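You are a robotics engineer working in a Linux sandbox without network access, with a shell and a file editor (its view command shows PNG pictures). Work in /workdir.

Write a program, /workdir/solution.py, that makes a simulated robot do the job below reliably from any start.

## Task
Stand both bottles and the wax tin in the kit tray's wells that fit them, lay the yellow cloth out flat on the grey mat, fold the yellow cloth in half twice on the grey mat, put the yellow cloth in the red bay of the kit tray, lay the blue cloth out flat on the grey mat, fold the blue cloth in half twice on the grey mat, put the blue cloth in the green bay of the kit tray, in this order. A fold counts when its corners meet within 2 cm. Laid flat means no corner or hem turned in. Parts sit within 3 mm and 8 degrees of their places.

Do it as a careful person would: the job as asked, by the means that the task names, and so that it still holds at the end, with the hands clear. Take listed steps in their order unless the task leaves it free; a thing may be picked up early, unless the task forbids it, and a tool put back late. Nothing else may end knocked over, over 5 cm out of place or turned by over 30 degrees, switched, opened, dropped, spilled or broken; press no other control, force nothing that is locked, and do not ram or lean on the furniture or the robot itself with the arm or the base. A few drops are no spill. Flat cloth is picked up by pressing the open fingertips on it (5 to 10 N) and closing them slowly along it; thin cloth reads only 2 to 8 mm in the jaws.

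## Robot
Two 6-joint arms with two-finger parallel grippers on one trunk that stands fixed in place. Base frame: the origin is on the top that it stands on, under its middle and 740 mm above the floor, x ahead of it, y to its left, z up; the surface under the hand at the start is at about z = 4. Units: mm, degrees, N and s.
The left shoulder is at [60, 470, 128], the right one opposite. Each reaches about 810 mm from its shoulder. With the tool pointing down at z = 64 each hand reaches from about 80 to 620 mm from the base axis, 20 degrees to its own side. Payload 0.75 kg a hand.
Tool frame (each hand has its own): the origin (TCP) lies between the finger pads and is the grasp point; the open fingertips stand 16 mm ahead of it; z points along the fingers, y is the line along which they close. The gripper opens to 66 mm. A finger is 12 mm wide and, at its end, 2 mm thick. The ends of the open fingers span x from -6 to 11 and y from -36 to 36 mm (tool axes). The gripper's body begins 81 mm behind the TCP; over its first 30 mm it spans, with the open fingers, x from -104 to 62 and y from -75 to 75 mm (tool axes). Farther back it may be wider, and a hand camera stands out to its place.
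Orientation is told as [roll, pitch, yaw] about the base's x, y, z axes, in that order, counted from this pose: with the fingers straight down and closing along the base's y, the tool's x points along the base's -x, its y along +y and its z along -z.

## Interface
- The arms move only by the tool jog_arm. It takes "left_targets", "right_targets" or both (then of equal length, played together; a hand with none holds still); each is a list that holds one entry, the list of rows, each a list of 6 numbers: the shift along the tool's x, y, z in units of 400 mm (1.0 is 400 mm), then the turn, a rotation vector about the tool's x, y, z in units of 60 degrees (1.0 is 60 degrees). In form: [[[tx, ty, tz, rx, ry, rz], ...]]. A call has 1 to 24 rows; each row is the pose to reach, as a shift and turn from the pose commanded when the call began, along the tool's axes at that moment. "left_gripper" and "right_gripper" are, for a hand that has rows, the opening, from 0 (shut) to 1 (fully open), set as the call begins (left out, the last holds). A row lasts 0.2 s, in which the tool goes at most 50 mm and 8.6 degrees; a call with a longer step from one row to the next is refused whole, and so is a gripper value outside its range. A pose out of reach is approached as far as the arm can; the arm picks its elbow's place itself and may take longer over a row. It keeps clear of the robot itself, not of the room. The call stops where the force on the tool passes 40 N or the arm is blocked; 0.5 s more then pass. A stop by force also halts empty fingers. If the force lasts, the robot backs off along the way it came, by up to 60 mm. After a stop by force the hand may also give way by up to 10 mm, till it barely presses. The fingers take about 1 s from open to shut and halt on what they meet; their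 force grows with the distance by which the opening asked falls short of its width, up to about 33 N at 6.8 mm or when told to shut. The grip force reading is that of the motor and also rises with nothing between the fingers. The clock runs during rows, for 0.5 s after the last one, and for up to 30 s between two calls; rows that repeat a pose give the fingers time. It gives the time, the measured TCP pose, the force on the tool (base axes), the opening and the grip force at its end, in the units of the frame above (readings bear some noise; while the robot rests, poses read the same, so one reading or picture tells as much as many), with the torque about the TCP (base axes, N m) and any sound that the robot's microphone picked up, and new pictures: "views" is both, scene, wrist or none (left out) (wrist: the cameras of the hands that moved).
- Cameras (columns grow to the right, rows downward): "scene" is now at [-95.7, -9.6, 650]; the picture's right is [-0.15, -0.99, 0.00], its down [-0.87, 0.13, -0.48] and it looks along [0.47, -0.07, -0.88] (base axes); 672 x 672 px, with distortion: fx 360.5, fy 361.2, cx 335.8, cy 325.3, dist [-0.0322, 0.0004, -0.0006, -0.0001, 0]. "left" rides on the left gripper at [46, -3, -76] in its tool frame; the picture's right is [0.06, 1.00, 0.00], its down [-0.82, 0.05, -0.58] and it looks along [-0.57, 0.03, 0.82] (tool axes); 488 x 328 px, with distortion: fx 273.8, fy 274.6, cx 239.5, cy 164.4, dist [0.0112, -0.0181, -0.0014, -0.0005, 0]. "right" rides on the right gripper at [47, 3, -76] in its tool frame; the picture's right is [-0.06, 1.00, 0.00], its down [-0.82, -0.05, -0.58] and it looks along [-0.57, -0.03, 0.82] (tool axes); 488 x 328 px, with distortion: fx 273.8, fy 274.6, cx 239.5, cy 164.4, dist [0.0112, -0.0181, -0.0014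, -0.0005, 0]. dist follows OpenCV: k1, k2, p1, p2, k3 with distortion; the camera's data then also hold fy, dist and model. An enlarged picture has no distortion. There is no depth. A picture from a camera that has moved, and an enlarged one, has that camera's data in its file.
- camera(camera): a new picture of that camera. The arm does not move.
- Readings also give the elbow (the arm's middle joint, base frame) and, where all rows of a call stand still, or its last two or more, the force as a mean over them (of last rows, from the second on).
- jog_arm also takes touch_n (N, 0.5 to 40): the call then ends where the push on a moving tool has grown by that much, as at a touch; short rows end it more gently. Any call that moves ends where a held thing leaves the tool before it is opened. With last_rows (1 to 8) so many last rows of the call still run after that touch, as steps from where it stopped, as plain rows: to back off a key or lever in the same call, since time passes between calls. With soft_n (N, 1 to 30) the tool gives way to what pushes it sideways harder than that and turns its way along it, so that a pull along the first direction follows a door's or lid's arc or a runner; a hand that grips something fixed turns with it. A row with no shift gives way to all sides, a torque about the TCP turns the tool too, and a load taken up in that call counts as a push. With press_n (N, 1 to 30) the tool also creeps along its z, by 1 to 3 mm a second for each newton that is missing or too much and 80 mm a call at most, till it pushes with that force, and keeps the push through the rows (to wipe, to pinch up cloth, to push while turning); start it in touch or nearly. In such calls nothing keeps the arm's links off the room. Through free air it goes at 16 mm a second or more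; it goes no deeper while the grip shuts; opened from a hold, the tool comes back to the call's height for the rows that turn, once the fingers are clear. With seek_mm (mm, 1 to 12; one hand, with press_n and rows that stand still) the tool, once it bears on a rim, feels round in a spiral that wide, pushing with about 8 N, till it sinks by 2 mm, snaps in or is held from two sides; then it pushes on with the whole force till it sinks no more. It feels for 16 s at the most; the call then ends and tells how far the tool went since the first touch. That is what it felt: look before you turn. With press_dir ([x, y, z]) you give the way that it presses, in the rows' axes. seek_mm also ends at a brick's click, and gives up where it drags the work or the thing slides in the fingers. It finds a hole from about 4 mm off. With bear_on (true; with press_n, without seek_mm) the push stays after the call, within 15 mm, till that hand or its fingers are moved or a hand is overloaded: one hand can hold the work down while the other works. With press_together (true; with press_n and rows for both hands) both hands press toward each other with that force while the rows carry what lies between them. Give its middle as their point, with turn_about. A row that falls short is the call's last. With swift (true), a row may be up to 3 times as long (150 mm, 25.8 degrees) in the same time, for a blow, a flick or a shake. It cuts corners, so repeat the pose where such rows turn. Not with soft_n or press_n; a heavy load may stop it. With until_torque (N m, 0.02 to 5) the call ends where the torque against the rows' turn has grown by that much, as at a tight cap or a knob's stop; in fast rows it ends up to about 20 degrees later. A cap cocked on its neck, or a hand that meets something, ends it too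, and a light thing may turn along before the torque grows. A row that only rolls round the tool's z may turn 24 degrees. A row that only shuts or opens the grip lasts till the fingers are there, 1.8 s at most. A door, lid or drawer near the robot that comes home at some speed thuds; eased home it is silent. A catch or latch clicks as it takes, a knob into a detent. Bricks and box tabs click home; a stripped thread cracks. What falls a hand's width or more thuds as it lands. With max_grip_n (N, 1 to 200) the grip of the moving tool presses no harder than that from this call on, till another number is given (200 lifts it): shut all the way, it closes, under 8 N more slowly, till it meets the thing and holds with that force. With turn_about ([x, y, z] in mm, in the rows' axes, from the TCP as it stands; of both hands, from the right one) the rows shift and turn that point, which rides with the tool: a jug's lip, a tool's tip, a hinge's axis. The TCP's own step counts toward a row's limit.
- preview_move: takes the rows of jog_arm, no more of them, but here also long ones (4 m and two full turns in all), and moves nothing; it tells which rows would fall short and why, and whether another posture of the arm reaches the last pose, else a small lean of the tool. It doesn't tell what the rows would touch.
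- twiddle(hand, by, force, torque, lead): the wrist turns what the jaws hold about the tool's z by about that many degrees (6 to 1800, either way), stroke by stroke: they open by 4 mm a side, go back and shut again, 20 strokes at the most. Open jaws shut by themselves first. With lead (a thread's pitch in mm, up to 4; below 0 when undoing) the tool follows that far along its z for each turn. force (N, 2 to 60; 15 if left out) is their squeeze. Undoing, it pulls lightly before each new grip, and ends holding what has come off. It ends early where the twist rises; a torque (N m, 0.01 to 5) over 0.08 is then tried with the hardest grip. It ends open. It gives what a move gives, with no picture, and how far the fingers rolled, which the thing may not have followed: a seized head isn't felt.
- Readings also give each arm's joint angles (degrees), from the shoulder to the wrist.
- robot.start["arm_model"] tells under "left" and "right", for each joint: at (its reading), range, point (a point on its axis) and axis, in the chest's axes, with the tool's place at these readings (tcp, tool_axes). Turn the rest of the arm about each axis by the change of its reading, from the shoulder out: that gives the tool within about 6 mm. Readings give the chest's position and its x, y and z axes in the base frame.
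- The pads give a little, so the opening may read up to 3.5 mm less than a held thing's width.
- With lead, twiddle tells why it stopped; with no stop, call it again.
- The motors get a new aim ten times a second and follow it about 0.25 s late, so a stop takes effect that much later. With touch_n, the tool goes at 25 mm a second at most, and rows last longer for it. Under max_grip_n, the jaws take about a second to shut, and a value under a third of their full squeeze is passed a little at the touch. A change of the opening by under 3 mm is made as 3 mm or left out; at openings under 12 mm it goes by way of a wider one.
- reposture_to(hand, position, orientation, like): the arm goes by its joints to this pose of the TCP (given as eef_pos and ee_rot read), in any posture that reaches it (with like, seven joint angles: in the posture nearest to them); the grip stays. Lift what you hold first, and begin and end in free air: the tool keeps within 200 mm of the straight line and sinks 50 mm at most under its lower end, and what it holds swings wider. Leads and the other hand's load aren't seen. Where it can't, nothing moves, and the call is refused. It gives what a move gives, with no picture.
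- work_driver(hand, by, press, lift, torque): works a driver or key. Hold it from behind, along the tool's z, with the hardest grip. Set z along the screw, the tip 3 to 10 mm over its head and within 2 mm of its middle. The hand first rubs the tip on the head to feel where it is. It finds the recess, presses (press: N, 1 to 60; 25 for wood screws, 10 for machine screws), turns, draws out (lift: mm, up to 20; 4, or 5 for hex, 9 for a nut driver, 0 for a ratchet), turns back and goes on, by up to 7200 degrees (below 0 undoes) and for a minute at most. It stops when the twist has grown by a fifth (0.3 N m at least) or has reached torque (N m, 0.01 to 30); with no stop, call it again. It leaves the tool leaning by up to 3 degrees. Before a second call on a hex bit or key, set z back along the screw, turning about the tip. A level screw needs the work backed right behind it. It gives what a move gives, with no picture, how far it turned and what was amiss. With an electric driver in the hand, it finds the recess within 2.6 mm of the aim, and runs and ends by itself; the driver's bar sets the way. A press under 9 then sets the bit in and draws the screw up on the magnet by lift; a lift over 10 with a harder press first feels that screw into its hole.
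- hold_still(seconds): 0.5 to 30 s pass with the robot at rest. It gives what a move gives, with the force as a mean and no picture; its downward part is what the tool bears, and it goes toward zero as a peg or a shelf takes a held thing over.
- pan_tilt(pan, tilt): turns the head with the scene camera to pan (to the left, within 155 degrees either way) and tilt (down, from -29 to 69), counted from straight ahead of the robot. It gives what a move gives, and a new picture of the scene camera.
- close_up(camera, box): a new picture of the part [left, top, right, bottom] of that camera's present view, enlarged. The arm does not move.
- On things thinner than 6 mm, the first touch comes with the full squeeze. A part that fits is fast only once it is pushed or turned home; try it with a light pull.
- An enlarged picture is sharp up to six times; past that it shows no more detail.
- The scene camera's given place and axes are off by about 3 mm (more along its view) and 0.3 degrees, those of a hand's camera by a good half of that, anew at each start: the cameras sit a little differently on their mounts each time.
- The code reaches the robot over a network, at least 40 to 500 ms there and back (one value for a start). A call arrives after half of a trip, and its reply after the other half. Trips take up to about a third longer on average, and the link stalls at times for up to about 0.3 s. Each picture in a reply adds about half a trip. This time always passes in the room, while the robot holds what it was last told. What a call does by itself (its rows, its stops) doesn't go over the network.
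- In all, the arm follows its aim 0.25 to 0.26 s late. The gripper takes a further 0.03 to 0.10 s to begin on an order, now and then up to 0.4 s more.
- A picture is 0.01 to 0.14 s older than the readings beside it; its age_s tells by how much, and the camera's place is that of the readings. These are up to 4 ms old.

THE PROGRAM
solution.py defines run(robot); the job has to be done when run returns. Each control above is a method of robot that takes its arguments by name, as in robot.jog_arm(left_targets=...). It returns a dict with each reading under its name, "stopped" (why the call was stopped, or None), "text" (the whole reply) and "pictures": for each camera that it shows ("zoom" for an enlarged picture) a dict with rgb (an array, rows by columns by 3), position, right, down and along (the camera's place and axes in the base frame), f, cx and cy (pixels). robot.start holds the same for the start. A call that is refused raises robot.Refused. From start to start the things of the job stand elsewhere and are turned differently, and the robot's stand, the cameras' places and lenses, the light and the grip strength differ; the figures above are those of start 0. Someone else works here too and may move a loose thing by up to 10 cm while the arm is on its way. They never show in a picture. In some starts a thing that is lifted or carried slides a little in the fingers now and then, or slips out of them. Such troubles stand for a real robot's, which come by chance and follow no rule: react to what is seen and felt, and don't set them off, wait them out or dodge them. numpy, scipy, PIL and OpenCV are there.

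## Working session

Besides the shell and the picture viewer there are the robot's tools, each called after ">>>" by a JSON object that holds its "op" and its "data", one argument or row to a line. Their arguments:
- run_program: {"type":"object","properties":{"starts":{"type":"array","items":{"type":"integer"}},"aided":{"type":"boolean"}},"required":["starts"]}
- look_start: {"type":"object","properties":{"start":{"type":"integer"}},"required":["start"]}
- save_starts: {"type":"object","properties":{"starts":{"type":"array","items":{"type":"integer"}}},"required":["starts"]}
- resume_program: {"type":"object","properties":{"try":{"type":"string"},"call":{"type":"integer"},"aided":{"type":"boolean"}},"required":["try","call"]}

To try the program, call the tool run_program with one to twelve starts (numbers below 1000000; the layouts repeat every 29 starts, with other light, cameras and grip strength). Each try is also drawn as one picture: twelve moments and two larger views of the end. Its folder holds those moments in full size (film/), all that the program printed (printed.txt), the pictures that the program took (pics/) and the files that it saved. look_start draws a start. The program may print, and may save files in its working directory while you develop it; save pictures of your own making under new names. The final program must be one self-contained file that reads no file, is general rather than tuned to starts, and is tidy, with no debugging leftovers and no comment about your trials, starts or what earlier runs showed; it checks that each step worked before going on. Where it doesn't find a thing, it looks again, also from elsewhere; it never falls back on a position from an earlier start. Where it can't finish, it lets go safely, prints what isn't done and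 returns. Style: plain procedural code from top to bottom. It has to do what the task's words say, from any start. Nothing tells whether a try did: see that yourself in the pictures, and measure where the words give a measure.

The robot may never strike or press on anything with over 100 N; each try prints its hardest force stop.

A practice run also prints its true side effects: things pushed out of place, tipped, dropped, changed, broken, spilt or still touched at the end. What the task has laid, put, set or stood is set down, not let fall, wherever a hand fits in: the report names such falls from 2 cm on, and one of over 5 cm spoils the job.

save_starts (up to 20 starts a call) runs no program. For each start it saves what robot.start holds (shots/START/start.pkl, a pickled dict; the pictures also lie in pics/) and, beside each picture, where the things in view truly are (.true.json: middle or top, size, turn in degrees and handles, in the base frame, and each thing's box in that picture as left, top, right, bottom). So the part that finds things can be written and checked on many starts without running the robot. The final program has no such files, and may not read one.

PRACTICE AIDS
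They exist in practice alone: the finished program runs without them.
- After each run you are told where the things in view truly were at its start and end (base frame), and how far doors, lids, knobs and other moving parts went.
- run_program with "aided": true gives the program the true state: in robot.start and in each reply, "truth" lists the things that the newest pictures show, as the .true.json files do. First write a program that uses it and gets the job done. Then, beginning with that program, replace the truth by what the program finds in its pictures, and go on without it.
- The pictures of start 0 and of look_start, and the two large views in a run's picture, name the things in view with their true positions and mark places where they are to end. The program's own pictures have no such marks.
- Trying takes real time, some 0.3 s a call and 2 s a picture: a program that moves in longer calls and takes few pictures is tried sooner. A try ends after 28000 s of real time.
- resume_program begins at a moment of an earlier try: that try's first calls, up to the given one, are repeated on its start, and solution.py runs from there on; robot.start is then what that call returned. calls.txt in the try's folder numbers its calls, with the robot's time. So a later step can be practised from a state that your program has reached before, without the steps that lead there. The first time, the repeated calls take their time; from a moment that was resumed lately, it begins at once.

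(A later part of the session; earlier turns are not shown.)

```bash
cd /workdir; cat src/p5*.py src/p6*.py
```

```text
# ---------------------------------------------------------------- holding cloth

HAND_BOXES = np.array([[[-20, -36, -45], [15, 36, 16]], [[-35, -62, -81], [30, 62, -45]], [[25, -24, -81], [66, 24, -58]],
                       [[-45, -75, -135], [68, 75, -81]], [[-122, -28, -150], [-45, 28, -81]],
                       [[-50, -50, -240], [50, 50, -135]]], float)
HAND_POINTS = np.vstack([np.stack(np.meshgrid(*np.linspace(*box, 4).T), -1).reshape(-1, 3) for box in HAND_BOXES])


def clearance(poses):
    """Room between the two grippers."""
    room = []
    for a, b in ((poses["left"], poses["right"]), (poses["right"], poses["left"])):
        points = ((HAND_POINTS @ axes_of(a).T + a[:3] - b[:3]) @ axes_of(b))[:, None]
        outside = np.maximum(np.maximum(HAND_BOXES[:, 0] - points, points - HAND_BOXES[:, 1]), 0)
        room.append(np.linalg.norm(outside, axis=2).min())
    return min(room)


def surface(place):
    """Height of the top under a place: the mat or the table."""
    mat = state["mat"]
    local = turn_z(-mat[2])[:2, :2] @ (np.asarray(place)[:2] - mat[:2])
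    return MAT_TOP if np.abs(local).max() < MAT_SIZE / 2 else 0.0


def tip_pose(point, yaw, lean=(0.0, 0.0)):
    """The pose whose fingertips are at point."""
    p = pose(point, point[2], yaw, lean)
    return shifted(p, -TIP * axes_of(p)[:, 2])


def tip_of(p):
    return p[:3] + TIP * axes_of(p)[:, 2]


def holding_pose(hand, point, yaw, tilt=(0.0, 0.0), least=(0.0, 0.0)):
    """Fingertips at point and leaning by least and by what the reach leaves of tilt, or away from the shoulder."""
    out = outward(hand, point)
    ways = [(lean, share) for lean in range(0, 76, 3) for share in (1, 0.85, 0.7, 0.5, 0.25, 0)[:6 if np.any(tilt) else 1]]
    for lean, share in sorted(ways, key=lambda way: way[0] - 30 * way[1]):
        p = tip_pose(point, np.clip(yaw, out - 150, out + 150), lean * toward(out) + share * np.array(tilt) + least)
        if reachable(hand, p, 14) and (HAND_POINTS[64:] @ axes_of(p)[2]).min() + p[2] > 14:
            return p
    raise Setback("out of reach")


def holding_poses(points, yaws, tilts=None, least=0):
    """Poses for both hands, leaning apart by least, or as far as they need."""
    middle = np.mean(list(points.values()), 0)
    for apart in range(least, 45, 4):
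        poses = {hand: holding_pose(hand, point, yaws[hand], tilts[hand] if tilts else (0, 0), apart * unit((middle - point)[:2]))
                 for hand, point in points.items()}
        if clearance(poses) > 16:
            return poses
    raise Setback("no room for both hands")


def pinch_pose(hand, place, yaw, least=0):
    """Both fingertips level on the top at place, or None if that is out of reach."""
    out = outward(hand, place)
    yaw = out + wrap(yaw - out)
    way = toward(yaw) * np.sign(toward(yaw) @ toward(out))
    for lean in range(least, 41, 4):
        slant = np.sin(np.radians(lean))
        p = tip_pose(np.r_[place[:2] + 12 * slant * way, surface(place) + 6 * slant], yaw, lean * way)
        if reachable(hand, p, 14) and reachable(hand, shifted(p, [0, 0, 70]), 4):
            return p
    return None


def press(hands, rows, gaps=None, force=5, **options):
    stay(hands, rows, gaps, press_n=force, **options)


def descend(poses, heights, **options):
    """Come down over the poses by way of these heights, making up for the joints' lag on each leg."""
    for height in heights:
        for hand in poses:
            resync(hand)
        move({hand: shifted(p, [0, 0, height]) for hand, p in poses.items()}, pace=max(8, height * 1.5), **(options if height == heights[-1] else {}))


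def jaw_line(p, inward):
    """The level direction along which the jaws close, counted the way that inward points."""
    line = unit(axes_of(p)[:2, 1])
    return line * np.sign(line @ inward)


def holds(hands):
    return all(gap(hand) > 0.55 for hand in hands)


def touch_down(poses, heights, force):
    """Come down on the poses until the fingertips press with that force. An arm is the stiffer the nearer its hand is."""
    descend(poses, heights)
    for hand in poses:
        resync(hand)
    move({hand: shifted(p, [0, 0, -distance(p, state["arm"][hand]["shoulder"]) ** 2 / 55000]) for hand, p in poses.items()}, pace=7)
    for rows in (3, 2):
        press(poses, rows, force=force)


def braced(hand, p):
    """The pose from which a hand yields to p as it presses: it slips and tips away from its shoulder."""
    back = -0.45 * (distance(p, state["arm"][hand]["shoulder"]) / 520) ** 5 * toward(outward(hand, p))
    return shifted(p, np.r_[3.5 * back, 0, 0, back])


def wait_for_jaws(hands):
    """Wait until the closing fingers have come to rest."""
    for _ in range(5):
        before = [gap(hand) for hand in hands]
        stay(hands, 1, dict.fromkeys(hands, 0))
        if np.abs(np.subtract(before, [gap(hand) for hand in hands])).max() < 0.35:
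            return


def pinch(poses, widths, inwards, force=7, sweep=1.0, bites=(0, 4, 10)):
    """Press the open fingertips on the cloth; the inner one pins it while the outer one sweeps its edge up.

    With no sweep both fingers close on a pleat. A hand that ends empty tries again, wider by the next of the bites.
    """
    inwards = {hand: jaw_line(p, inwards[hand]) for hand, p in poses.items()}
    tilts, empty = dict.fromkeys(poses, 1.2 * sweep), list(poses)
    if travel(raised(poses, 70), widths):
        raise Setback("the way was blocked")
    for again, more in enumerate(bites):
        more = min(more, FULL_GAP - max(widths.values()))
        wider = {hand: widths[hand] + more for hand in empty}
        if again:
            rise(empty, 14)
            stay(empty, 2, wider)
        touch_down({hand: shifted(braced(hand, poses[hand]), np.r_[sweep * more / 2 * inwards[hand], 0, 0, tilts[hand] * inwards[hand]])
                    for hand in empty}, (32, 14), force)
        before = {hand: where(hand) for hand in empty}
        follow({hand: [shifted(before[hand], np.r_[sweep * (wider[hand] / 2 + 3) * inwards[hand], -2] * share) for share in (0.7, 1, 1)]
                for hand in empty}, dict.fromkeys(empty, 0), press_n=force)
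        wait_for_jaws(empty)
        empty = [hand for hand in empty if not holds([hand])]
        if not empty:
            return
        for hand in empty:
            tilts[hand] += (1.2 if again else 2) * np.sign((where(hand) - before[hand])[:2] @ inwards[hand])
    raise Setback("the cloth was not caught")


def carry(*steps, **options):
    """Move the hands that hold cloth through steps, each of which holds a pose for each hand."""
    stopped = move({hand: [step[hand] for step in steps] for hand in steps[0]}, **options)
    if stopped or not all(gap(hand) > 0.15 for hand in steps[0]):
        raise Setback(stopped or "the cloth slipped out")


def raised(poses, by):
    return {hand: shifted(p, [0, 0, by]) for hand, p in poses.items()}


def rise(hands, by=80, gaps=None):
    move({hand: shifted(state["aim"][hand], [0, 0, by]) for hand in hands}, pace=20, gaps=gaps)


def let_go():
    """Lower what the hands still hold, open them and draw them up."""
    for hand in HANDS:
        resync(hand)
    for hand in HANDS:
        point, p = tip_of(where(hand)), where(hand)
        if holds([hand]) and gap(hand) < 14 and point[2] > 45:
            move({hand: shifted(p, [0, 0, 40 - point[2]])}, pace=25)
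    stay(HANDS, 3, dict.fromkeys(HANDS, 30))
    move({hand: at_height(state["aim"][hand], max(state["aim"][hand][2], 140)) for hand in HANDS}, pace=25)


def glide(poses, by):
    """Shift the hands from the poses at a steady height. A soft joint that turns back lets the hand sag at first."""
    for share, sag in ((1 / 3, 5.5), (2 / 3, 2), (1, 0)):
        for hand in poses:
            resync(hand)
        move({hand: shifted(p, np.r_[share * by[hand], sag * np.clip(0.2 - unit(by[hand]) @ toward(outward(hand, p)), 0, 1)])
              for hand, p in poses.items()}, pace=8)


def set_down(poses, inwards, stroke, width=13):
    """Bring the held edges down to their poses, open the jaws to width and slide them off outwards."""
    descend(poses, (8, 0))
    stay(poses, 2, dict.fromkeys(poses, width))
    glide(poses, {hand: -(stroke + 8) * jaw_line(p, inwards[hand]) for hand, p in poses.items()})
    rise(poses, 30)
    rise(poses, 50, dict.fromkeys(poses, 44))


def flat_pinch(hand, place, line):
    """The handiest pose with both fingertips on the top at place and the jaws along line."""
    ways = [p for p in (pinch_pose(hand, place, heading(line) + turn) for turn in (90, -90)) if p is not None]
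    if not ways:
        raise Setback("out of reach")
    return min(ways, key=lambda p: abs(p[3] - outward(hand, place)))


def iron(tip, hand, start):
    """Stroke a corner flat from so far inside it and press its crease, while the other hand holds the cloth down."""
    other, inward = HANDS[hand == "left"], tip["inward"]
    stroking, holding = flat_pinch(hand, tip["place"] + start * inward, inward), flat_pinch(other, tip["place"] + 280 * inward, inward)
    if travel(raised({hand: stroking, other: holding}, 45), {hand: 16, other: 0}):
        raise Setback("the way was blocked")
    touch_down({other: holding}, (20,), 3)
    press([other], 3, force=12, bear_on=True)
    stroking = raised({hand: stroking}, 5.5)
    descend(stroking, (20, 7, 0))
    glide(stroking, {hand: -(start - 13) * inward})
    press([hand], 4, force=8)
    resync(other)
    rise(HANDS, 70)


def slide(shape, by):
    """Press a closed fingertip of each hand on the flat cloth and draw it along."""
    ahead = shape["corners"].mean(0) + [85 * by[0] / np.abs(by).sum(), 0]
    places = {hand: ahead + [0, 100 * SIDE[hand]] for hand in HANDS}
    poses = {hand: flat_pinch(hand, places[hand], [0, 1]) for hand in HANDS}
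    travel(raised(poses, 60), dict.fromkeys(poses, 0))
    touch_down(poses, (20,), 3)
    move({hand: shifted(state["aim"][hand], by + 4 * unit(by)) for hand in poses}, pace=8, press_n=3)
    rise(poses, 60)


def pull_taut():
    """Draw the hands apart until the cloth between them is taut. Returns how far apart the fingertips then are."""
    for hand in ("left", "right", "left"):
        before = where(hand)
        apart = axes_of(state["aim"][hand]).T @ [0, SIDE[hand], 0]
        stay([hand], 14, press_n=2, press_dir=apart.round(4).tolist())
        if distance(before, where(hand)) < 25:
            break
    return distance(*[tip_of(where(hand)) for hand in HANDS])


# ---------------------------------------------------------------- spreading a cloth

def bite_of(tip):
    """How far inside and outside a tip the two fingers come down."""
    return tip.get("bite") or (34.0, 9.0)


def corner_pinches(hand, tip):
    """The ways in which a hand can pinch a tip of the cloth, as (cost, pose), best first."""
    bite = bite_of(tip)
    place = tip["place"] + tip["inward"] * (bite[0] - bite[1]) / 2
    ways = []
    for skew in (0, 25, -25, 50, -50):
        for yaw in heading(tip["inward"]) + skew + np.array([90, -90]):
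            for least in (0, 8, 16, 24):
                p = pinch_pose(hand, place, yaw, least)
                if p is not None and off_tray(place + np.outer([-1, 1], toward(yaw + 90)) * sum(bite) / 2).min() > 14:
                    ways.append((abs(skew) / 25 + np.linalg.norm(p[4:]) / 30 + abs(p[3] - outward(hand, place)) / 200, p))
    return sorted(ways, key=lambda way: way[0])


def landing_yaw(hand, p, inward, turn, way):
    """The yaw that lays a corner, pinched at p, with its other face up, once the cloth is turned and faces way along x."""
    facing_way = turn + wrap(heading([way, 0]) - heading(jaw_line(p, inward)) - turn)
    return p[3] + facing_way + 45 * way * SIDE[hand]


def pair_pinch(tips, middle):
    """The cost, the poses at which the hands pinch their tips together, and the yaws at which they lay them; or None."""
    across = tips["left"]["place"] - tips["right"]["place"]
    turn, way = wrap(90 - heading(across)), np.sign(cross(middle - tips["right"]["place"], across))
    ways = {hand: [] for hand in HANDS}
    for hand in HANDS:
        for cost, p in corner_pinches(hand, tips[hand]):
            yaw = landing_yaw(hand, p, tips[hand]["inward"], turn, way)
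            twist = abs(yaw - outward(hand, state["mat"][:2] + [0, 110 * SIDE[hand]]))
            if twist < 135:
                ways[hand].append((cost + twist / 400, p, yaw))
    for left, right in sorted(((a, b) for a in ways["left"] for b in ways["right"]), key=lambda pair: pair[0][0] ** 2 + pair[1][0] ** 2)[:300]:
        poses = {"left": left[1], "right": right[1]}
        closed = {hand: shifted(p, 18 * jaw_line(p, tips[hand]["inward"])) for hand, p in poses.items()}
        if clearance(closed) > 10 and clearance(poses) > 10:
            return {"cost": left[0] + right[0], "tips": tips, "turn": turn, "way": way,
                    "poses": poses, "yaws": {"left": left[2], "right": right[2]}}
    return None


def pair_merit(a, b, round_trip):
    """How likely two tips are neighbouring corners: clean ones, with one straight hem between them."""
    walk = abs(wrap(a["index"] - b["index"], round_trip))
    return (np.hypot(a["clean"], 0.2) * np.hypot(b["clean"], 0.2) * (distance(a["place"], b["place"]) / walk) ** 3
            * np.interp(walk / CLOTH_SIZE, [0.5, 0.95, 1.04, 1.12], [0.2, 1, 1, 0.03]))


def stretched(plan, middle, z, span, share=1.0):
    """The hands' poses with the cloth between them, when they have made that share of the turn which lines it up."""
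    half = span / 2 * toward(90 - (1 - share) * plan["turn"])
    return holding_poses({hand: np.r_[middle + SIDE[hand] * half, z] for hand in HANDS},
                         {hand: p[3] + share * (plan["yaws"][hand] - p[3]) for hand, p in plan["poses"].items()})


def lifting_steps(plan):
    """The steps from a pinch of two tips to where the cloth hangs free over the mat."""
    ends = [tip["place"] + bite_of(tip)[0] * jaw_line(plan["poses"][hand], tip["inward"]) for hand, tip in plan["tips"].items()]
    between, over = np.mean(ends, 0), np.array([np.clip(state["mat"][0], 300, 360), state["mat"][1]])
    return [stretched(plan, between + share * (over - between), z, distance(*ends) - 12, share)
            for share, z in ((0, 90), (0.25, 190), (0.5, CLOTH_SIZE + 10), (0.75, CLOTH_SIZE + 30), (1, CLOTH_SIZE + 30))]


def best_pair(shape, tips):
    """The best way to take two tips together, with its merit; or None."""
    pairs = [(pair_merit(a, b, len(shape["outline"])), a, b) for a in tips for b in tips
             if a["place"][1] - b["place"][1] > -0.25 * distance(a["place"], b["place"]) and distance(a["place"], b["place"]) > 100]
    best = None
    for merit, a, b in sorted(pairs, key=lambda pair: -pair[0])[:10]:
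        if best and best["merit"] > merit:
            break
        plan = pair_pinch({"left": a, "right": b}, shape["middle"])
        if plan and (not best or merit / (1 + plan["cost"] / 4) > best["merit"]):
            try:
                best = dict(plan, merit=merit / (1 + plan["cost"] / 4), lift=lifting_steps(plan))
            except Setback:
                continue
    return best


def corner_tips(shape):
    """The corners of a shape's quadrilateral as tips."""
    corners, tips = shape["corners"], []
    for k, corner in enumerate(corners):
        sides = [unit(corners[k - 3] - corner), unit(corners[k - 1] - corner)]
        tips.append({"place": corner, "sides": sides, "inward": unit(sum(sides)), "clean": 1 / (1 + (shape["missing"][k] / 20) ** 2),
                     "index": np.linalg.norm(shape["outline"] - corner, axis=1).argmin()})
    return tips


def trail(hand, p, inward, stroke):
    """Lift the cloth that a hand has pinched at p so that it falls open, and draw it out across the mat. Returns where the hand let go."""
    mat = state["mat"]
    tail, head = (np.array([215, -110]), np.array([370, 190])) if hand == "left" else (np.array([220, 170]), mat[:2] + [70, -120])
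    yaw = outward(hand, head) + wrap(p[3] + heading(head - tail) - heading(jaw_line(p, inward)) - outward(hand, head))
    yaw = np.clip(yaw, outward(hand, head) - 130, outward(hand, head) + 130)
    long = 1.36 * CLOTH_SIZE
    carry({hand: shifted(p, [0, 0, 60])}, {hand: holding_pose(hand, [*(0.8 * p[:2] + 0.2 * tail), long], (p[3] + yaw) / 2)},
          {hand: holding_pose(hand, [*tail, long + 20], yaw)}, pace=30, rest=3)
    tilt = 25 * unit(tail - head)
    carry(*[{hand: holding_pose(hand, [*(tail + share * (head - tail)), z], yaw, share * tilt)}
            for share, z in ((0.2, long - 70), (0.75, 70), (1, 30))], pace=25)
    set_down({hand: holding_pose(hand, [*head, surface(head) + 8], yaw, tilt)}, {hand: unit(tail - head)}, stroke)
    return head + 20 * unit(head - tail)


def best_single(tips):
    """The hand, the tip and the pose for taking one of the tips."""
    options = [(tip["clean"] / (1 + cost / 4), hand, tip, p) for tip in tips for hand in HANDS for cost, p in corner_pinches(hand, tip)[:1]]
    if not options:
        raise Setback("out of reach")
    return max(options, key=lambda option: option[0])[1:]


def draw_out(shape):
    """Trail the cloth by its best tip."""
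    hand, tip, p = best_single(shape["tips"])
    pinch({hand: p}, {hand: sum(bite_of(tip))}, {hand: tip["inward"]})
    return [(trail(hand, p, tip["inward"], bite_of(tip)[0]), tip["clean"])]


def shake_out(tips):
    """Trail a doubled cloth by a pleat of its top layer, so that the layers part."""
    hand, tip, p = best_single([dict(tip, bite=(72.0, -28.0)) for tip in tips])
    pinch({hand: p}, {hand: sum(bite_of(tip))}, {hand: tip["inward"]}, 4, 0)
    trail(hand, p, tip["inward"], 20)


def take_off_tray(shape):
    """Take a cloth off the tray by a pleat of its top layer, and trail it across the mat."""
    local, room = in_tray(shape["middle"]) + [-18, 18], np.array(BAY_SIZE) / 2 - 34
    bay = min(BAYS.values(), key=lambda bay: distance(bay, local))
    line = toward(state["tray"][2] - 45)
    p = shifted(flat_pinch("right", placed(np.clip(local, bay - room, bay + room), state["tray"]), line), [0, 0, TRAY_FLOOR + 4])
    pinch({"right": p}, {"right": 44}, {"right": line}, 4, 0)
    trail("right", p, line, 20)


def lay_middle():
    """The place on the mat at which both hands reach a flat cloth best."""
    mat = state["mat"]
    return mat[:2] + np.clip([370, -25] - mat[:2], -12, 12)


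def stretch_and_lay(plan):
    """Lift the cloth by two tips, stretch it between the hands and draw it down on the mat, over the mat's edge."""
    pinch(plan["poses"], {hand: sum(bite_of(tip)) for hand, tip in plan["tips"].items()}, {hand: tip["inward"] for hand, tip in plan["tips"].items()})
    carry(*plan["lift"], pace=30)
    taut = pull_taut() - 4
    span, middle, way = min(taut, CLOTH_SIZE - 20), lay_middle(), plan["way"]
    inset = np.clip((CLOTH_SIZE - span) / 2, 15, 30)
    start = np.array([max(state["mat"][0] - way * (MAT_SIZE / 2 + 55), 135 if span > 170 else 220), middle[1]])
    end = middle + [way * (CLOTH_SIZE / 2 - inset - 10), 0]
    carry(stretched(plan, start - [way * 15, 0], CLOTH_SIZE + 30, span), pace=25, rest=3)
    places = {hand: end + [0, SIDE[hand] * span / 2] for hand in HANDS}
    inwards = {hand: unit([-way, -SIDE[hand]]) for hand in HANDS}
    downs = holding_poses({hand: np.r_[places[hand], MAT_TOP + 8] for hand in HANDS}, plan["yaws"],
                          {hand: 25 * inwards[hand] for hand in HANDS})
    carry(*[stretched(plan, start + [way * far, 0], CLOTH_SIZE - drop, span) for far, drop in ((0, 10), (50, 45), (110, 95))],
          stretched(plan, end - [way * 70, 0], 65, span), raised(downs, 16), pace=20)
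    set_down(downs, inwards, 1.4 * inset)
    return [(places[hand] - 25 * inwards[hand], plan["tips"][hand]["clean"] * (1 if CLOTH_SIZE - 80 < taut < CLOTH_SIZE - 20 else 0.4)) for hand in HANDS]


def on_mat(points, margin=0.0):
    mat = state["mat"]
    return np.abs((np.asarray(points) - mat[:2]) @ turn_z(mat[2])[:2, :2]).max() < MAT_SIZE / 2 - margin


def nearly_flat(shape):
    return np.abs(shape["sides"] / CLOTH_SIZE - 1).max() < 0.08 and shape["area"] > 0.88 * CLOTH_SIZE ** 2


def lies_flat(shape):
    """An upturned near corner seems to fall shorter than a far one, as the camera sees it aslant."""
    return np.abs(shape["sides"] / CLOTH_SIZE - 1).max() < 0.04 and shape["ragged"] < 11 and np.all(shape["missing"] < [14, 17, 10, 10])


def rough_corners(shape, before, pinched):
    """Which corners to iron: at first those that were pinched or fall short, later those that ironing still improves."""
    if not before:
        return [k for k, corner in enumerate(shape["corners"])
                if shape["missing"][k] > 7 or any(distance(corner, place) < 45 for place, _ in pinched)]
    gain = before[-1] - shape["missing"]
    return [k for k in range(4) if len(before) < 3 and shape["missing"][k] > 8 and (len(before) == 1 or gain[k] > 2)]


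def spread(colour, doubled):
    """Lay a cloth out flat on the mat. Returns its shape."""
    pinched, ironed, slid, best, stalled = [], [], 0, 0.0, 0
    for turn in range(36):
        shape = find_cloth(colour)
        share = shape["area"] / CLOTH_SIZE ** 2
        stalled = stalled + 1 if share < min(0.68, best + 0.05) else 0
        best = max(best, share)
        try:
            if nearly_flat(shape) and abs(heading(shape["corners"][0] - shape["corners"][1]) - 90) < 14 and slid < 3:
                middle, rough = shape["corners"].mean(0), rough_corners(shape, ironed, pinched)
                if not on_mat(shape["corners"], 2) or distance(middle, lay_middle()) > 32:
                    slid += 1
                    slide(shape, (lay_middle() + state["mat"][:2]) / 2 - middle)
                    continue
                if rough:
                    ironed.append(shape["missing"])
                    for k in rough:
                        iron(corner_tips(shape)[k], "left" if k in (0, 3) else "right", np.clip(2 * shape["missing"][k] + 30, 55, 90))
                    continue
                if lies_flat(shape):
                    return shape
            for tip in shape["tips"]:
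                tip["clean"] = max([tip["clean"]] + [0.6 * clean for place, clean in pinched if distance(place, tip["place"]) < 30])
            pinched, ironed, slid = [], [], 0
            if off_tray(shape["middle"]) < 0:
                take_off_tray(shape)
            elif stalled > 1 or doubled and turn == 0 and share < 0.6:
                best, stalled = 0.0, 0
                shake_out(shape["tips"] if turn else corner_tips(shape)[2:3])
            else:
                pair = best_pair(shape, shape["tips"])
                pinched = stretch_and_lay(pair) if pair and pair["merit"] > (0.04 if turn else 0.1) else draw_out(shape)
        except (Setback, state["robot"].Refused):
            let_go()
    raise GiveUp(f"the {colour} cloth would not lie flat")
```

```bash
cd /workdir; cat src/p7*.py src/p9*.py; for f in build.sh harness.py keys.py resume.py common.py log1.py e25.py check.py ed.py; do echo "=== $f"; cat dev/$f; done
```

```text
# ---------------------------------------------------------------- folding and stowing a cloth

def span_along(shape, place, way):
    """How far the cloth reaches from place along way, backward and forward."""
    offset = shape["outline"] - place
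    along = offset[np.abs(cross(way, offset)) < 6] @ way
    if not len(along):
        raise Setback("the cloth is not where it was")
    return np.array([np.median(along[along < along.min() + 10]), np.median(along[along > along.max() - 10])])


def edge_at(shape, place, inward):
    """Where the line through place along inward enters the cloth."""
    return place + inward * span_along(shape, place, inward)[0]


def fold_flat(shape):
    """Lift the flat cloth by its middle line, so that its halves hang together, and draw it down with the fold toward the robot."""
    near_left, near_right, far_right, far_left = shape["corners"]
    back = unit(near_left + near_right - far_left - far_right)
    middles = {"left": (near_left + far_left) / 2, "right": (near_right + far_right) / 2}
    inwards = {hand: unit(middles[other] - middles[hand]) for hand, other in zip(HANDS, HANDS[::-1])}
    places = {hand: edge_at(shape, middles[hand], inwards[hand]) + 14 * inwards[hand] for hand in HANDS}
    grips = {hand: pinch_pose(hand, places[hand], heading(-inwards[hand])) for hand in HANDS}
    if any(p is None for p in grips.values()):
        raise Setback("out of reach")
    pleat, ahead = 36, np.array([1.0, 0.0])
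    middle, half, turn = np.mean(list(places.values()), 0), distance(*places.values()) / 2, wrap(180 - heading(back))

    def held(centre, z, share=1.0, tilt=0.0):
        return holding_poses({hand: np.r_[centre + SIDE[hand] * half * toward(90 - (1 - share) * turn), MAT_TOP + z] for hand in HANDS},
                             {hand: p[3] + share * turn - SIDE[hand] * tilt / 2 for hand, p in grips.items()}, dict.fromkeys(HANDS, tilt * ahead))

    hang = (CLOTH_SIZE - pleat) / 2 - 1.5
    end = np.array([max(state["mat"][0] - 138, 225), max(state["mat"][1] - 26, -70)])
    start = end + (hang + 70) * ahead
    downs = held(end, 9, 1, 25)
    pinch(grips, dict.fromkeys(HANDS, pleat), dict.fromkeys(HANDS, back), 10, 0, (0,))
    carry(held(middle, 70, 0), pace=15)
    for hand in HANDS:
        resync(hand)
    carry(held(middle, hang + 45, 0), held(start + 8 * ahead, hang + 45), pace=15, rest=2)
    for hand in HANDS:
        resync(hand)
    carry(held(start, hang + 16), held(end + (hang + 8) * ahead, hang - 16), held(end + 0.64 * hang * ahead, 0.6 * hang, 1, 8),
          held(end + 32 * ahead, 34, 1, 18), raised(downs, 12), pace=15)
    set_down(downs, dict.fromkeys(HANDS, ahead), 20)


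def scooping_pose(edge, inward, depth):
    """The right hand's pose with one fingertip off the edge of a folded cloth and the other so far inside it."""
    p = pinch_pose("right", edge + inward * (depth - 8) / 2, heading(inward) + 90)
    if p is None:
        raise Setback("out of reach")
    return p


def scoop(p, inward, depth, rake):
    """Take all layers of an edge, with the hand raked so that its outer finger bears on the mat."""
    pinch({"right": shifted(p, np.r_[0, 0, 0, 0, rake * inward])}, {"right": depth + 8}, {"right": inward}, 10, 1, (0,))
    if not 1.85 <= gap("right") <= 7:
        raise Setback("the layers were not caught together")


def hold_down(place):
    """Press the left hand's closed fingers on the cloth, leaning clear of the right hand."""
    p = tip_pose(np.r_[place, MAT_TOP + 3], -15, 36 * toward(-88))
    if travel({"left": shifted(p, [0, 70, 70])}, {"left": 0}):
        raise Setback("the way was blocked")
    touch_down({"left": p}, (40, 16), 3)
    press(["left"], 3, force=9, bear_on=True)


def fold_again(shape, again):
    """Lay the left end of the folded cloth on its right end, hold the fold down and stroke the top hem flat."""
    near_left, near_right, far_right, far_left = shape["corners"]
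    inset, depth, across = 53, 34 + 5 * again, unit(near_right - far_right)
    start, end = far_left + inset * unit(near_left - far_left), far_right + inset * across
    way = unit(end - start)
    start, end = edge_at(shape, start, way), edge_at(shape, end, -way)
    p = scooping_pose(start, way, depth)
    scoop(p, way, depth, 2.3 + again)
    held = start + depth * way
    goal = end - (depth + OPTION["short"]) * way + ((tip_of(where("right"))[:2] - held) @ across - OPTION["shift"]) * across

    def leaning(place, z, share=1.0):
        return {"right": holding_pose("right", np.r_[place, MAT_TOP + z], p[3], -28 * share * way, (1 - share * OPTION["fade"]) * p[4:])}

    down = leaning(goal, 11)
    carry(*[leaning(held + (1 - np.cos(np.pi * share)) / 2 * (goal - held), 6 + 0.44 * distance(held, goal) * np.sin(np.pi * share),
                    np.clip(2 * share - 0.5, 0, 1)) for share in (0.12, 0.25, 0.37, 0.5, 0.63, 0.75)], raised(down, 22), pace=15)
    descend(down, (8, 0))
    hold_down((start + end) / 2 + 20 * way + (98 - inset) * across)
    stay(down, 3, {"right": 20})
    glide(down, {"right": (depth + 10) * way})
    rise(down, 32)
    stroke = {"right": holding_pose("right", np.r_[end - (inset - 16) * across - 50 * way, MAT_TOP + 6], p[3], -28 * way)}
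    move(raised(stroke, 32), gaps={"right": 0})
    descend(stroke, (8, 0))
    glide(stroke, {"right": 46 * way - 2 * across})
    press(["right"], 4, force=3)
    rise(down, 14)
    resync("left")
    rise(HANDS, 70)


def stow(shape, felt, again):
    """Lift the folded cloth by all its hems beside the open corner, turn it round and draw it into its bay over the far rim."""
    near_left, near_right, far_right, far_left = shape["corners"]
    way, aside, depth = unit(near_left + near_right - far_left - far_right), 32, 46 + 4 * again
    line = shape["corners"].mean(0) + aside * unit(near_right + far_right - near_left - far_left)
    hem, tail = edge_at(shape, line, way), edge_at(shape, line, -way)
    p = scooping_pose(hem, way, depth)
    hang, ahead = distance(hem, tail) - depth, toward(state["tray"][2])
    drop, turn = np.hypot(hang, CLOTH_SIZE / 4 + aside) - 13, (heading(ahead) - heading(way)) % 360
    middle = placed(np.add(BAYS[felt], [0, aside - 2]), state["tray"])
    rim, end = middle + (BAY_SIZE[0] / 2 + 4) * ahead, middle + (distance(hem, tail) / 2 - hang) * ahead

    def hanging(place, z, share=1.0, tilt=25):
        return {"right": holding_pose("right", np.r_[place, z], p[3] + share * turn, tilt * toward(heading(way) + share * turn))}

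    down = hanging(end, TRAY_FLOOR + 12)
    legs = [[hanging(tail - (hang + 3) * toward(angle)[0] * way, MAT_TOP + 4 + hang * toward(angle)[1], 0, angle / 3.6) for angle in (18, 40, 60)]
            + [hanging(tail - 25 * way, drop + 50, 0)],
            [hanging(tail + share * (rim + 32 * ahead - tail), drop + 52, share) for share in (0.25, 0.5, 0.75, 1)],
            [hanging(rim + 26 * ahead, drop + 14), hanging(rim - 12 * ahead, drop), hanging(rim - 0.55 * hang * ahead, 0.65 * drop),
             hanging(end + 24 * ahead, 40), raised(down, 14)]]
    scoop(p, way, depth, 3.8 + again)
    for leg in legs:
        carry(*leg, pace=13)
        resync("right")
    set_down(down, {"right": ahead}, 32, 24)


def neat(shape, sides, leeway):
    """Whether a folded cloth shows one clean rectangle with about these sides: no layer juts out or is turned back."""
    return bool(shape and np.abs(shape["sides"] - sides).max() < 14 * leeway and shape["ragged"] < 9 * leeway
                and shape["missing"].max() < 16 * leeway)


def see_folded(colour, folds, leeway):
    """The shape of a cloth that lies neatly on the mat with so many folds."""
    shape = cloth_on_table(colour, 1 + 2 * folds)
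    if not neat(shape, np.tile([CLOTH_SIZE / folds, CLOTH_SIZE / 2], 2) + 1.5, leeway) or not on_mat(shape["corners"], -6 * leeway):
        raise Setback("the fold is not even")
    return shape


def lies_in_bay(colour, felt, leeway):
    shape = cloth_on_tray(colour, [felt])
    return neat(shape, CLOTH_SIZE / 2, leeway) and np.all(np.abs(in_tray(shape["outline"]) - BAYS[felt]) < np.array(BAY_SIZE) / 2 + 3)


def fold_and_stow(colour, felt, attempt):
    """Spread, fold and stow a cloth. A step that goes wrong is tried again as long as the cloth still lies as it did."""
    leeway = 1 + attempt / 12
    fold_flat(spread(colour, attempt > 0))
    for again in range(3):
        shape = see_folded(colour, 1, leeway)
        try:
            fold_again(shape, again)
            break
        except Setback:
            let_go()
    for again in range(3):
        shape = see_folded(colour, 2, leeway)
        locate_tray()
        try:
            stow(shape, felt, again)
            break
        except Setback:
            let_go()
    if not lies_in_bay(colour, felt, leeway):
        raise Setback("the cloth does not lie neatly in its bay")


def put_cloth_away(colour, felt):
    """Go through the steps for one cloth, from the beginning again if its corners do not meet."""
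    for attempt in range(8):
        try:
            return fold_and_stow(colour, felt, attempt)
        except (Setback, state["robot"].Refused):
            let_go()
    raise GiveUp(f"the {colour} cloth could not be folded and stowed neatly")


# ---------------------------------------------------------------- the job

CLOTHS = {"yellow": RED, "blue": GREEN}


def run(robot):
    wake(robot)
    undone = [f"standing the {name} in its well" for name in ITEMS] + [f"folding and stowing the {colour} cloth" for colour in CLOTHS]
    try:
        park(*HANDS)
        survey()
        for hand in ("right", "left"):
            calibrate_hand(hand)
        left_out = stand_items()
        undone = [f"standing the {name} in its well" for name in left_out] + undone[len(ITEMS):]
        for colour, felt in CLOTHS.items():
            put_cloth_away(colour, felt)
            undone.remove(f"folding and stowing the {colour} cloth")
        undone += [f"keeping the {name} in its well" for name, off in off_wells().items() if off > 4 and name not in left_out]
        undone += [f"keeping the {colour} cloth neat in its bay" for colour, felt in CLOTHS.items() if not lies_in_bay(colour, felt, 1.7)]
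    except (GiveUp, Setback, robot.Refused) as trouble:
        print("Stopped:", trouble)
        let_go()
        park(*HANDS)
    for step in undone:
        print("Not done:", step)
=== build.sh
#!/bin/bash
# build.sh [experiment]  -> solution.py with harness
cd /workdir
if [ -n "$1" ]; then cat $(ls src/p*.py | grep -v p9_) "$@" dev/harness.py > solution.py; else cat src/p*.py dev/harness.py > solution.py; fi
python3 -m py_compile solution.py && rm -rf __pycache__; date
python3 dev/check.py
=== harness.py


# ======== dev harness
import pickle as _pk, time as _tm, builtins as _bi, traceback as _tb, sys as _sys
np.set_printoptions(linewidth=200,suppress=True,precision=1)
_LOG=[]; _TXT=open('log.txt','w'); _PICS={}
def print(*a):
    _TXT.write(' '.join(str(x) for x in a)+'\n'); _TXT.flush()
def truth(name):
    for d in _LOG[::-1]:
        for t in d.get('truth') or []:
            if t['name']==name: return t
def _keep(r,what,args):
    d={k:v for k,v in r.items() if k not in('pictures','text')}
    d['pictures']={}
    for c,p in (r.get('pictures') or {}).items():
        d['pictures'][c]={k:v for k,v in p.items() if k!='rgb'}; d['pictures'][c]['n']=_PICS.get(c,0); _PICS[c]=_PICS.get(c,0)+1
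    d['text']=r.get('text','')[:600] if what=='jog_arm' and ('press_n' in args or r.get('stopped')) else ''; d['what']=what; d['args']=args; d['wall']=_tm.time()
    d['stack']=[f.name for f in _tb.extract_stack() if f.filename.endswith('solution.py')][2:-2]
    d['state']=_pk.dumps({k:v for k,v in state.items() if k not in('robot','reply','scene','mount')})
    _LOG.append(d); return d
class _Spy:
    def __init__(s,r): s.r=r; s.start=r.start; s.Refused=r.Refused; _keep(r.start,'start',{})
    def __getattr__(s,name):
        def call(**kw):
            t=_tm.time(); r=getattr(s.r,name)(**kw); d=_keep(r,name,kw)
            line=f"#{len(_LOG)-1} {'>'.join(x for x in d['stack'][-5:] if x not in('follow',))} {name if name!='jog_arm' else ''} t={r.get('time')} w={_tm.time()-t:.0f}"
            line+=''.join(f" {c}:{p['n']}" for c,p in d['pictures'].items())
            if name=='jog_arm':
                old=state['reply']; state['reply']=r
                for h in HANDS:
                    if h+'_targets' in kw: line+=f" |{h[0]} n{len(kw[h+'_targets'][0])} {where(h)} F{r[h+'_ft_force']} g{r[h+'_finger_gap']}/{r[h+'_gripper_force']}"
                state['reply']=old
                if r['stopped']: line+=' STOP '+r['stopped'][:120]
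            print(line)
            return r
        return call
def tell(*names):
    for n in names:
        t=truth(n)
        if t: print('   TRUTH',n,t.get('own_corners',t.get('centre')),t.get('lies_open'),t.get('top_z',t.get('tilt')))
_inner=run
def run(robot):
    try: _inner(_Spy(robot))
    except Exception:
        print(_tb.format_exc()); _bi.print(_tb.format_exc()[-300:])
    finally: _pk.dump(_LOG,open('log.pkl','wb'))
=== keys.py
KEYS=[[347.8, 53.5, 211.3], [346.4, 64.4, 211.3], [343.7, 75.5, 211.2], [347.6, 57.9, 211.0], [344.8, 71.9, 211.5], [341.5, 86.9, 211.5], [338.0, 98.7, 211.7], [350.3, 39.3, 210.7], [276.6, 81.3, 274.7], [344.7, 72.7, 211.5], [349.5, 44.7, 211.5], [343.6, 76.1, 235.1], [343.2, 80.1, 211.8], [339.6, 95.1, 257.7], [342.3, 85.5, 211.0], [342.8, 78.4, 211.7], [338.8, 99.3, 254.4], [338.4, 96.8, 212.0], [288.9, 5.4, 211.2], [339.9, 93.2, 211.7], [340.8, 89.8, 211.7], [335.4, 108.7, 212.0], [350.1, 43.6, 211.3], [281.3, 61.4, 266.7], [288.4, 0.8, 211.1], [341.8, 86.4, 212.1], [341.4, 87.4, 211.6], [287.6, 15.2, 211.0], [346.5, 64.1, 211.3], [347.7, 55.8, 210.9], [341.3, 89.1, 211.9], [343.9, 74.8, 211.1], [346.3, 67.0, 211.9], [342.3, 82.0, 211.4], [341.7, 85.6, 211.9], [336.4, 105.7, 254.9], [352.1, 27.9, 211.0], [336.5, 104.1, 251.3], [346.5, 65.1, 211.6], [339.0, 95.9, 211.9]]
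=== resume.py
RESUME={}
=== common.py
def setup(robot):
    if robot.start['time']>0:
        key=min(RESUME,key=lambda k:abs(k[0]-robot.start['time'])+abs(k[1]-robot.start['left_eef_pos'][0]))
        state.update(RESUME[key],robot=robot,reply=robot.start); state['resumed']={k:state[k] for k in('mount','scene')}
        for h in HANDS: resync(h)
        print('   RESUMED',state['case'],key,robot.start['time']); return
    wake(robot); park(*HANDS); survey()
    for h in HANDS[::-1]: calibrate_hand(h)
    state['shift']=np.r_[state['mat'][:2]-truth('grey mat')['top'][:2],0]
def which(robot):
    key=[round(v,1) for v in robot.start['left_eef_pos']]
    return KEYS.index(key) if key in KEYS else 0
def own(colour): return np.array(truth(colour+' cloth')['own_corners'])+state['shift']
=== log1.py
def corner_looks(colour,shape):
    c=own(colour); o=shape['outline']; n=len(o); out=[]
    for i in range(4):
        j=int(np.argmin([distance(p,shape['corners'][i]) for p in c])); eye=state['scene']['position']; q=(eye+(c[j]-eye)*(5.5-eye[2])/(c[j,2]-eye[2]))[:2]
        k=np.linalg.norm(o-q,axis=1).argmin()
        a=min(np.degrees(np.arccos(np.clip(unit(o[(m+9)%n]-o[m%n])@unit(o[(m-9)%n]-o[m%n]),-1,1))) for m in range(k-3,k+4)); d=distance(o[k],q); z=c[j,2]-surface(c[j])
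        out.append(('X' if (a>138 or d>=5) and z<9 else 'U' if (a>125 or d>=5) and z>=9 else 'm' if a>118 else 'o',round(a),round(d),round(z),j))
    return out
def gaps_of(colour):
    c=own(colour); return sorted(round(float(np.linalg.norm(c[i]-c[j]))) for i in range(4) for j in range(i))
def report(colour,shape):
    t=truth(colour+' cloth')
    if not t: print('   SEEN',colour,'area %.2f'%(shape['area']/CLOTH_SIZE[colour]**2),shape['sides'].round(),shape['missing'].round(),round(shape['ragged'])); return
    print('   SEEN',colour,'area %.2f'%(shape['area']/CLOTH_SIZE[colour]**2),shape['sides'].round(),shape['missing'].round(),'rag %.0f'%shape['ragged'],'|',t['lies_open'],'top',t['top_z'],
          ' '.join('%s%d/%d/%d'%c[:4] for c in corner_looks(colour,shape)) if t['lies_open']>0.85 else 'D%s z%s'%(gaps_of(colour),own(colour)[:,2]))
def held_state():
    c=own(state['colour'])
    print('   HOLD',[(h[0],gap(h),(c[np.argmin(np.linalg.norm(c-tip_of(where(h)),axis=1))]-tip_of(where(h))).round().tolist()) for h in HANDS if where(h)[2]<200],c[:,2])
=== e25.py
LIMIT=900
_report=report
def report(colour,shape):
    _report(colour,shape)
    if state['reply']['time']>LIMIT and state.get('phase')=='spread': raise GiveUp('time')
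def note(tag,colour):
    if tag=='hang': scene_zoom(np.array([[*(tip_of(where('right'))[:2]+[a,b]),z] for a in (-100,100) for b in (-100,100) for z in (0,150)]))
    c=own(colour)[state['order']]; d=lambda i,j,n=3:round(float(np.linalg.norm((c[i]-c[j])[:n])))
    far=[max(d(i,j,n) for i in range(4) for j in range(i)) for n in (2,3)]
    print('   OWN',tag,c.round().astype(int).tolist(),'t=%d'%state['reply']['time'],{'flat':'','one':[d(0,3,2),d(1,2,2)]}.get(tag,far))
    return max(d(0,3,2),d(1,2,2)) if tag=='one' else far[0]
def watch(tag,down):
    scene_zoom(np.array([[*(tip_of(down['right'])[:2]+[a,b]),z] for a in (-60,120) for b in (-100,100) for z in (0,30)]))
    c=own(state['colour'])[state['order']]
    print('   WATCH',tag,gap('right'),'off',(tip_of(where('right'))-tip_of(down['right'])).round(1),'lean',down['right'][4:].round(),c.round().astype(int).tolist())
def attempt(colour,felt,doubled):
    state['phase']='spread'; shape=spread(colour,doubled); state['phase']='fold'
    c=own(colour); state['order']=[int(np.argmin([distance(p,q) for p in c])) for q in shape['corners']]; note('flat',colour)
    print('   FOLD1'); fold_flat(shape)
    shape=see_cloth(colour,3)
    if note('one',colour)>45: raise Setback('bad fold')
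    print('   FOLD2'); fold_again(shape)
    shape=see_cloth(colour,5)
    if note('two',colour)>70: raise Setback('bad fold')
    print('   STOW'); locate_tray(); stow(shape,felt); shape=see_stowed(colour,felt); note('bay',colour)
    print('   INBAY',felt,(np.array(truth(colour+' cloth')['corners'])[:,:2]+state['shift'][:2]-placed(BAYS[felt],state['tray'])).round().astype(int).tolist())
    return shape
def options(k,n):
    hems=(-1,1)[(k+n)%2]
    return {'hems':hems,'pleat':36,'tilt':3.5,'from':53,'over':-5,'lanes':((14,12),),'height':6,
            'bite':(36,46)[(k//4+n)%2],'aside':(18,32)[(k//2)%2],'rake':5,'dig':2 if hems>0 else 5}
def run(robot):
    setup(robot); k=which(robot); n=0; shape=None
    for colour,felt,back in (('yellow',RED,0),('blue',GREEN,0),('blue',GREEN,1)):
        state['colour']=colour; doubled=False
        while True:
            if state['reply']['time']>LIMIT-170: return
            OPTION.update(options(k,n)); n+=1
            print('   CASE',k,colour,' '.join(f'{a}={b}'.replace(' ','') for a,b in OPTION.items()))
            try:
                if back and shape: print('   TAKEBACK'); back=0; take_back(shape,253.)
                locate_tray(); shape=attempt(colour,felt,doubled); break
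            except (Setback,robot.Refused) as e:
                print('   SETBACK',e); let_go(); doubled=True
            except GiveUp as e:
                print('   GIVEUP',e); let_go(); return
=== check.py
import sys,ast,builtins
s=open('/workdir/solution.py').read(); t=ast.parse(s)
names=set(dir(builtins))
for n in ast.walk(t):
    if isinstance(n,(ast.FunctionDef,ast.ClassDef)): names.add(n.name)
    if isinstance(n,ast.Name) and isinstance(n.ctx,ast.Store): names.add(n.id)
    if isinstance(n,ast.arg): names.add(n.arg)
    if isinstance(n,ast.alias): names.add(n.asname or n.name)
    if isinstance(n,ast.ExceptHandler) and n.name: names.add(n.name)
print('undefined:',{n.id for n in ast.walk(t) if isinstance(n,ast.Name)}-names)
F={n.name:n for n in t.body if isinstance(n,ast.FunctionDef)}
for n in ast.walk(t):
    if isinstance(n,ast.Call) and isinstance(n.func,ast.Name) and n.func.id in F and not any(isinstance(a,ast.Starred) for a in n.args):
        a=F[n.func.id].args; k=len(n.args)+sum(kw.arg in [x.arg for x in a.args] for kw in n.keywords)
        if k<len(a.args)-len(a.defaults) or (k>len(a.args) and not a.vararg): print('args:',n.func.id,n.lineno)
if len(sys.argv)>1:
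    used={n.id for n in ast.walk(t) if isinstance(n,ast.Name) and isinstance(n.ctx,ast.Load)}
    print('unused:',[f for f in F if f not in used],[x.id for n in t.body if isinstance(n,ast.Assign) for y in n.targets for x in ast.walk(y) if isinstance(x,ast.Name) and x.id not in used])
=== ed.py
def sub(f,a,b):
    f='/workdir/'+f; s=open(f).read(); assert s.count(a)==1,(f,a,s.count(a)); open(f,'w').write(s.replace(a,b))
def between(f,a,b,new):
    f='/workdir/'+f; s=open(f).read(); i=s.index(a); j=s.index(b,i) if b else len(s); open(f,'w').write(s[:i]+new+s[j:])
```

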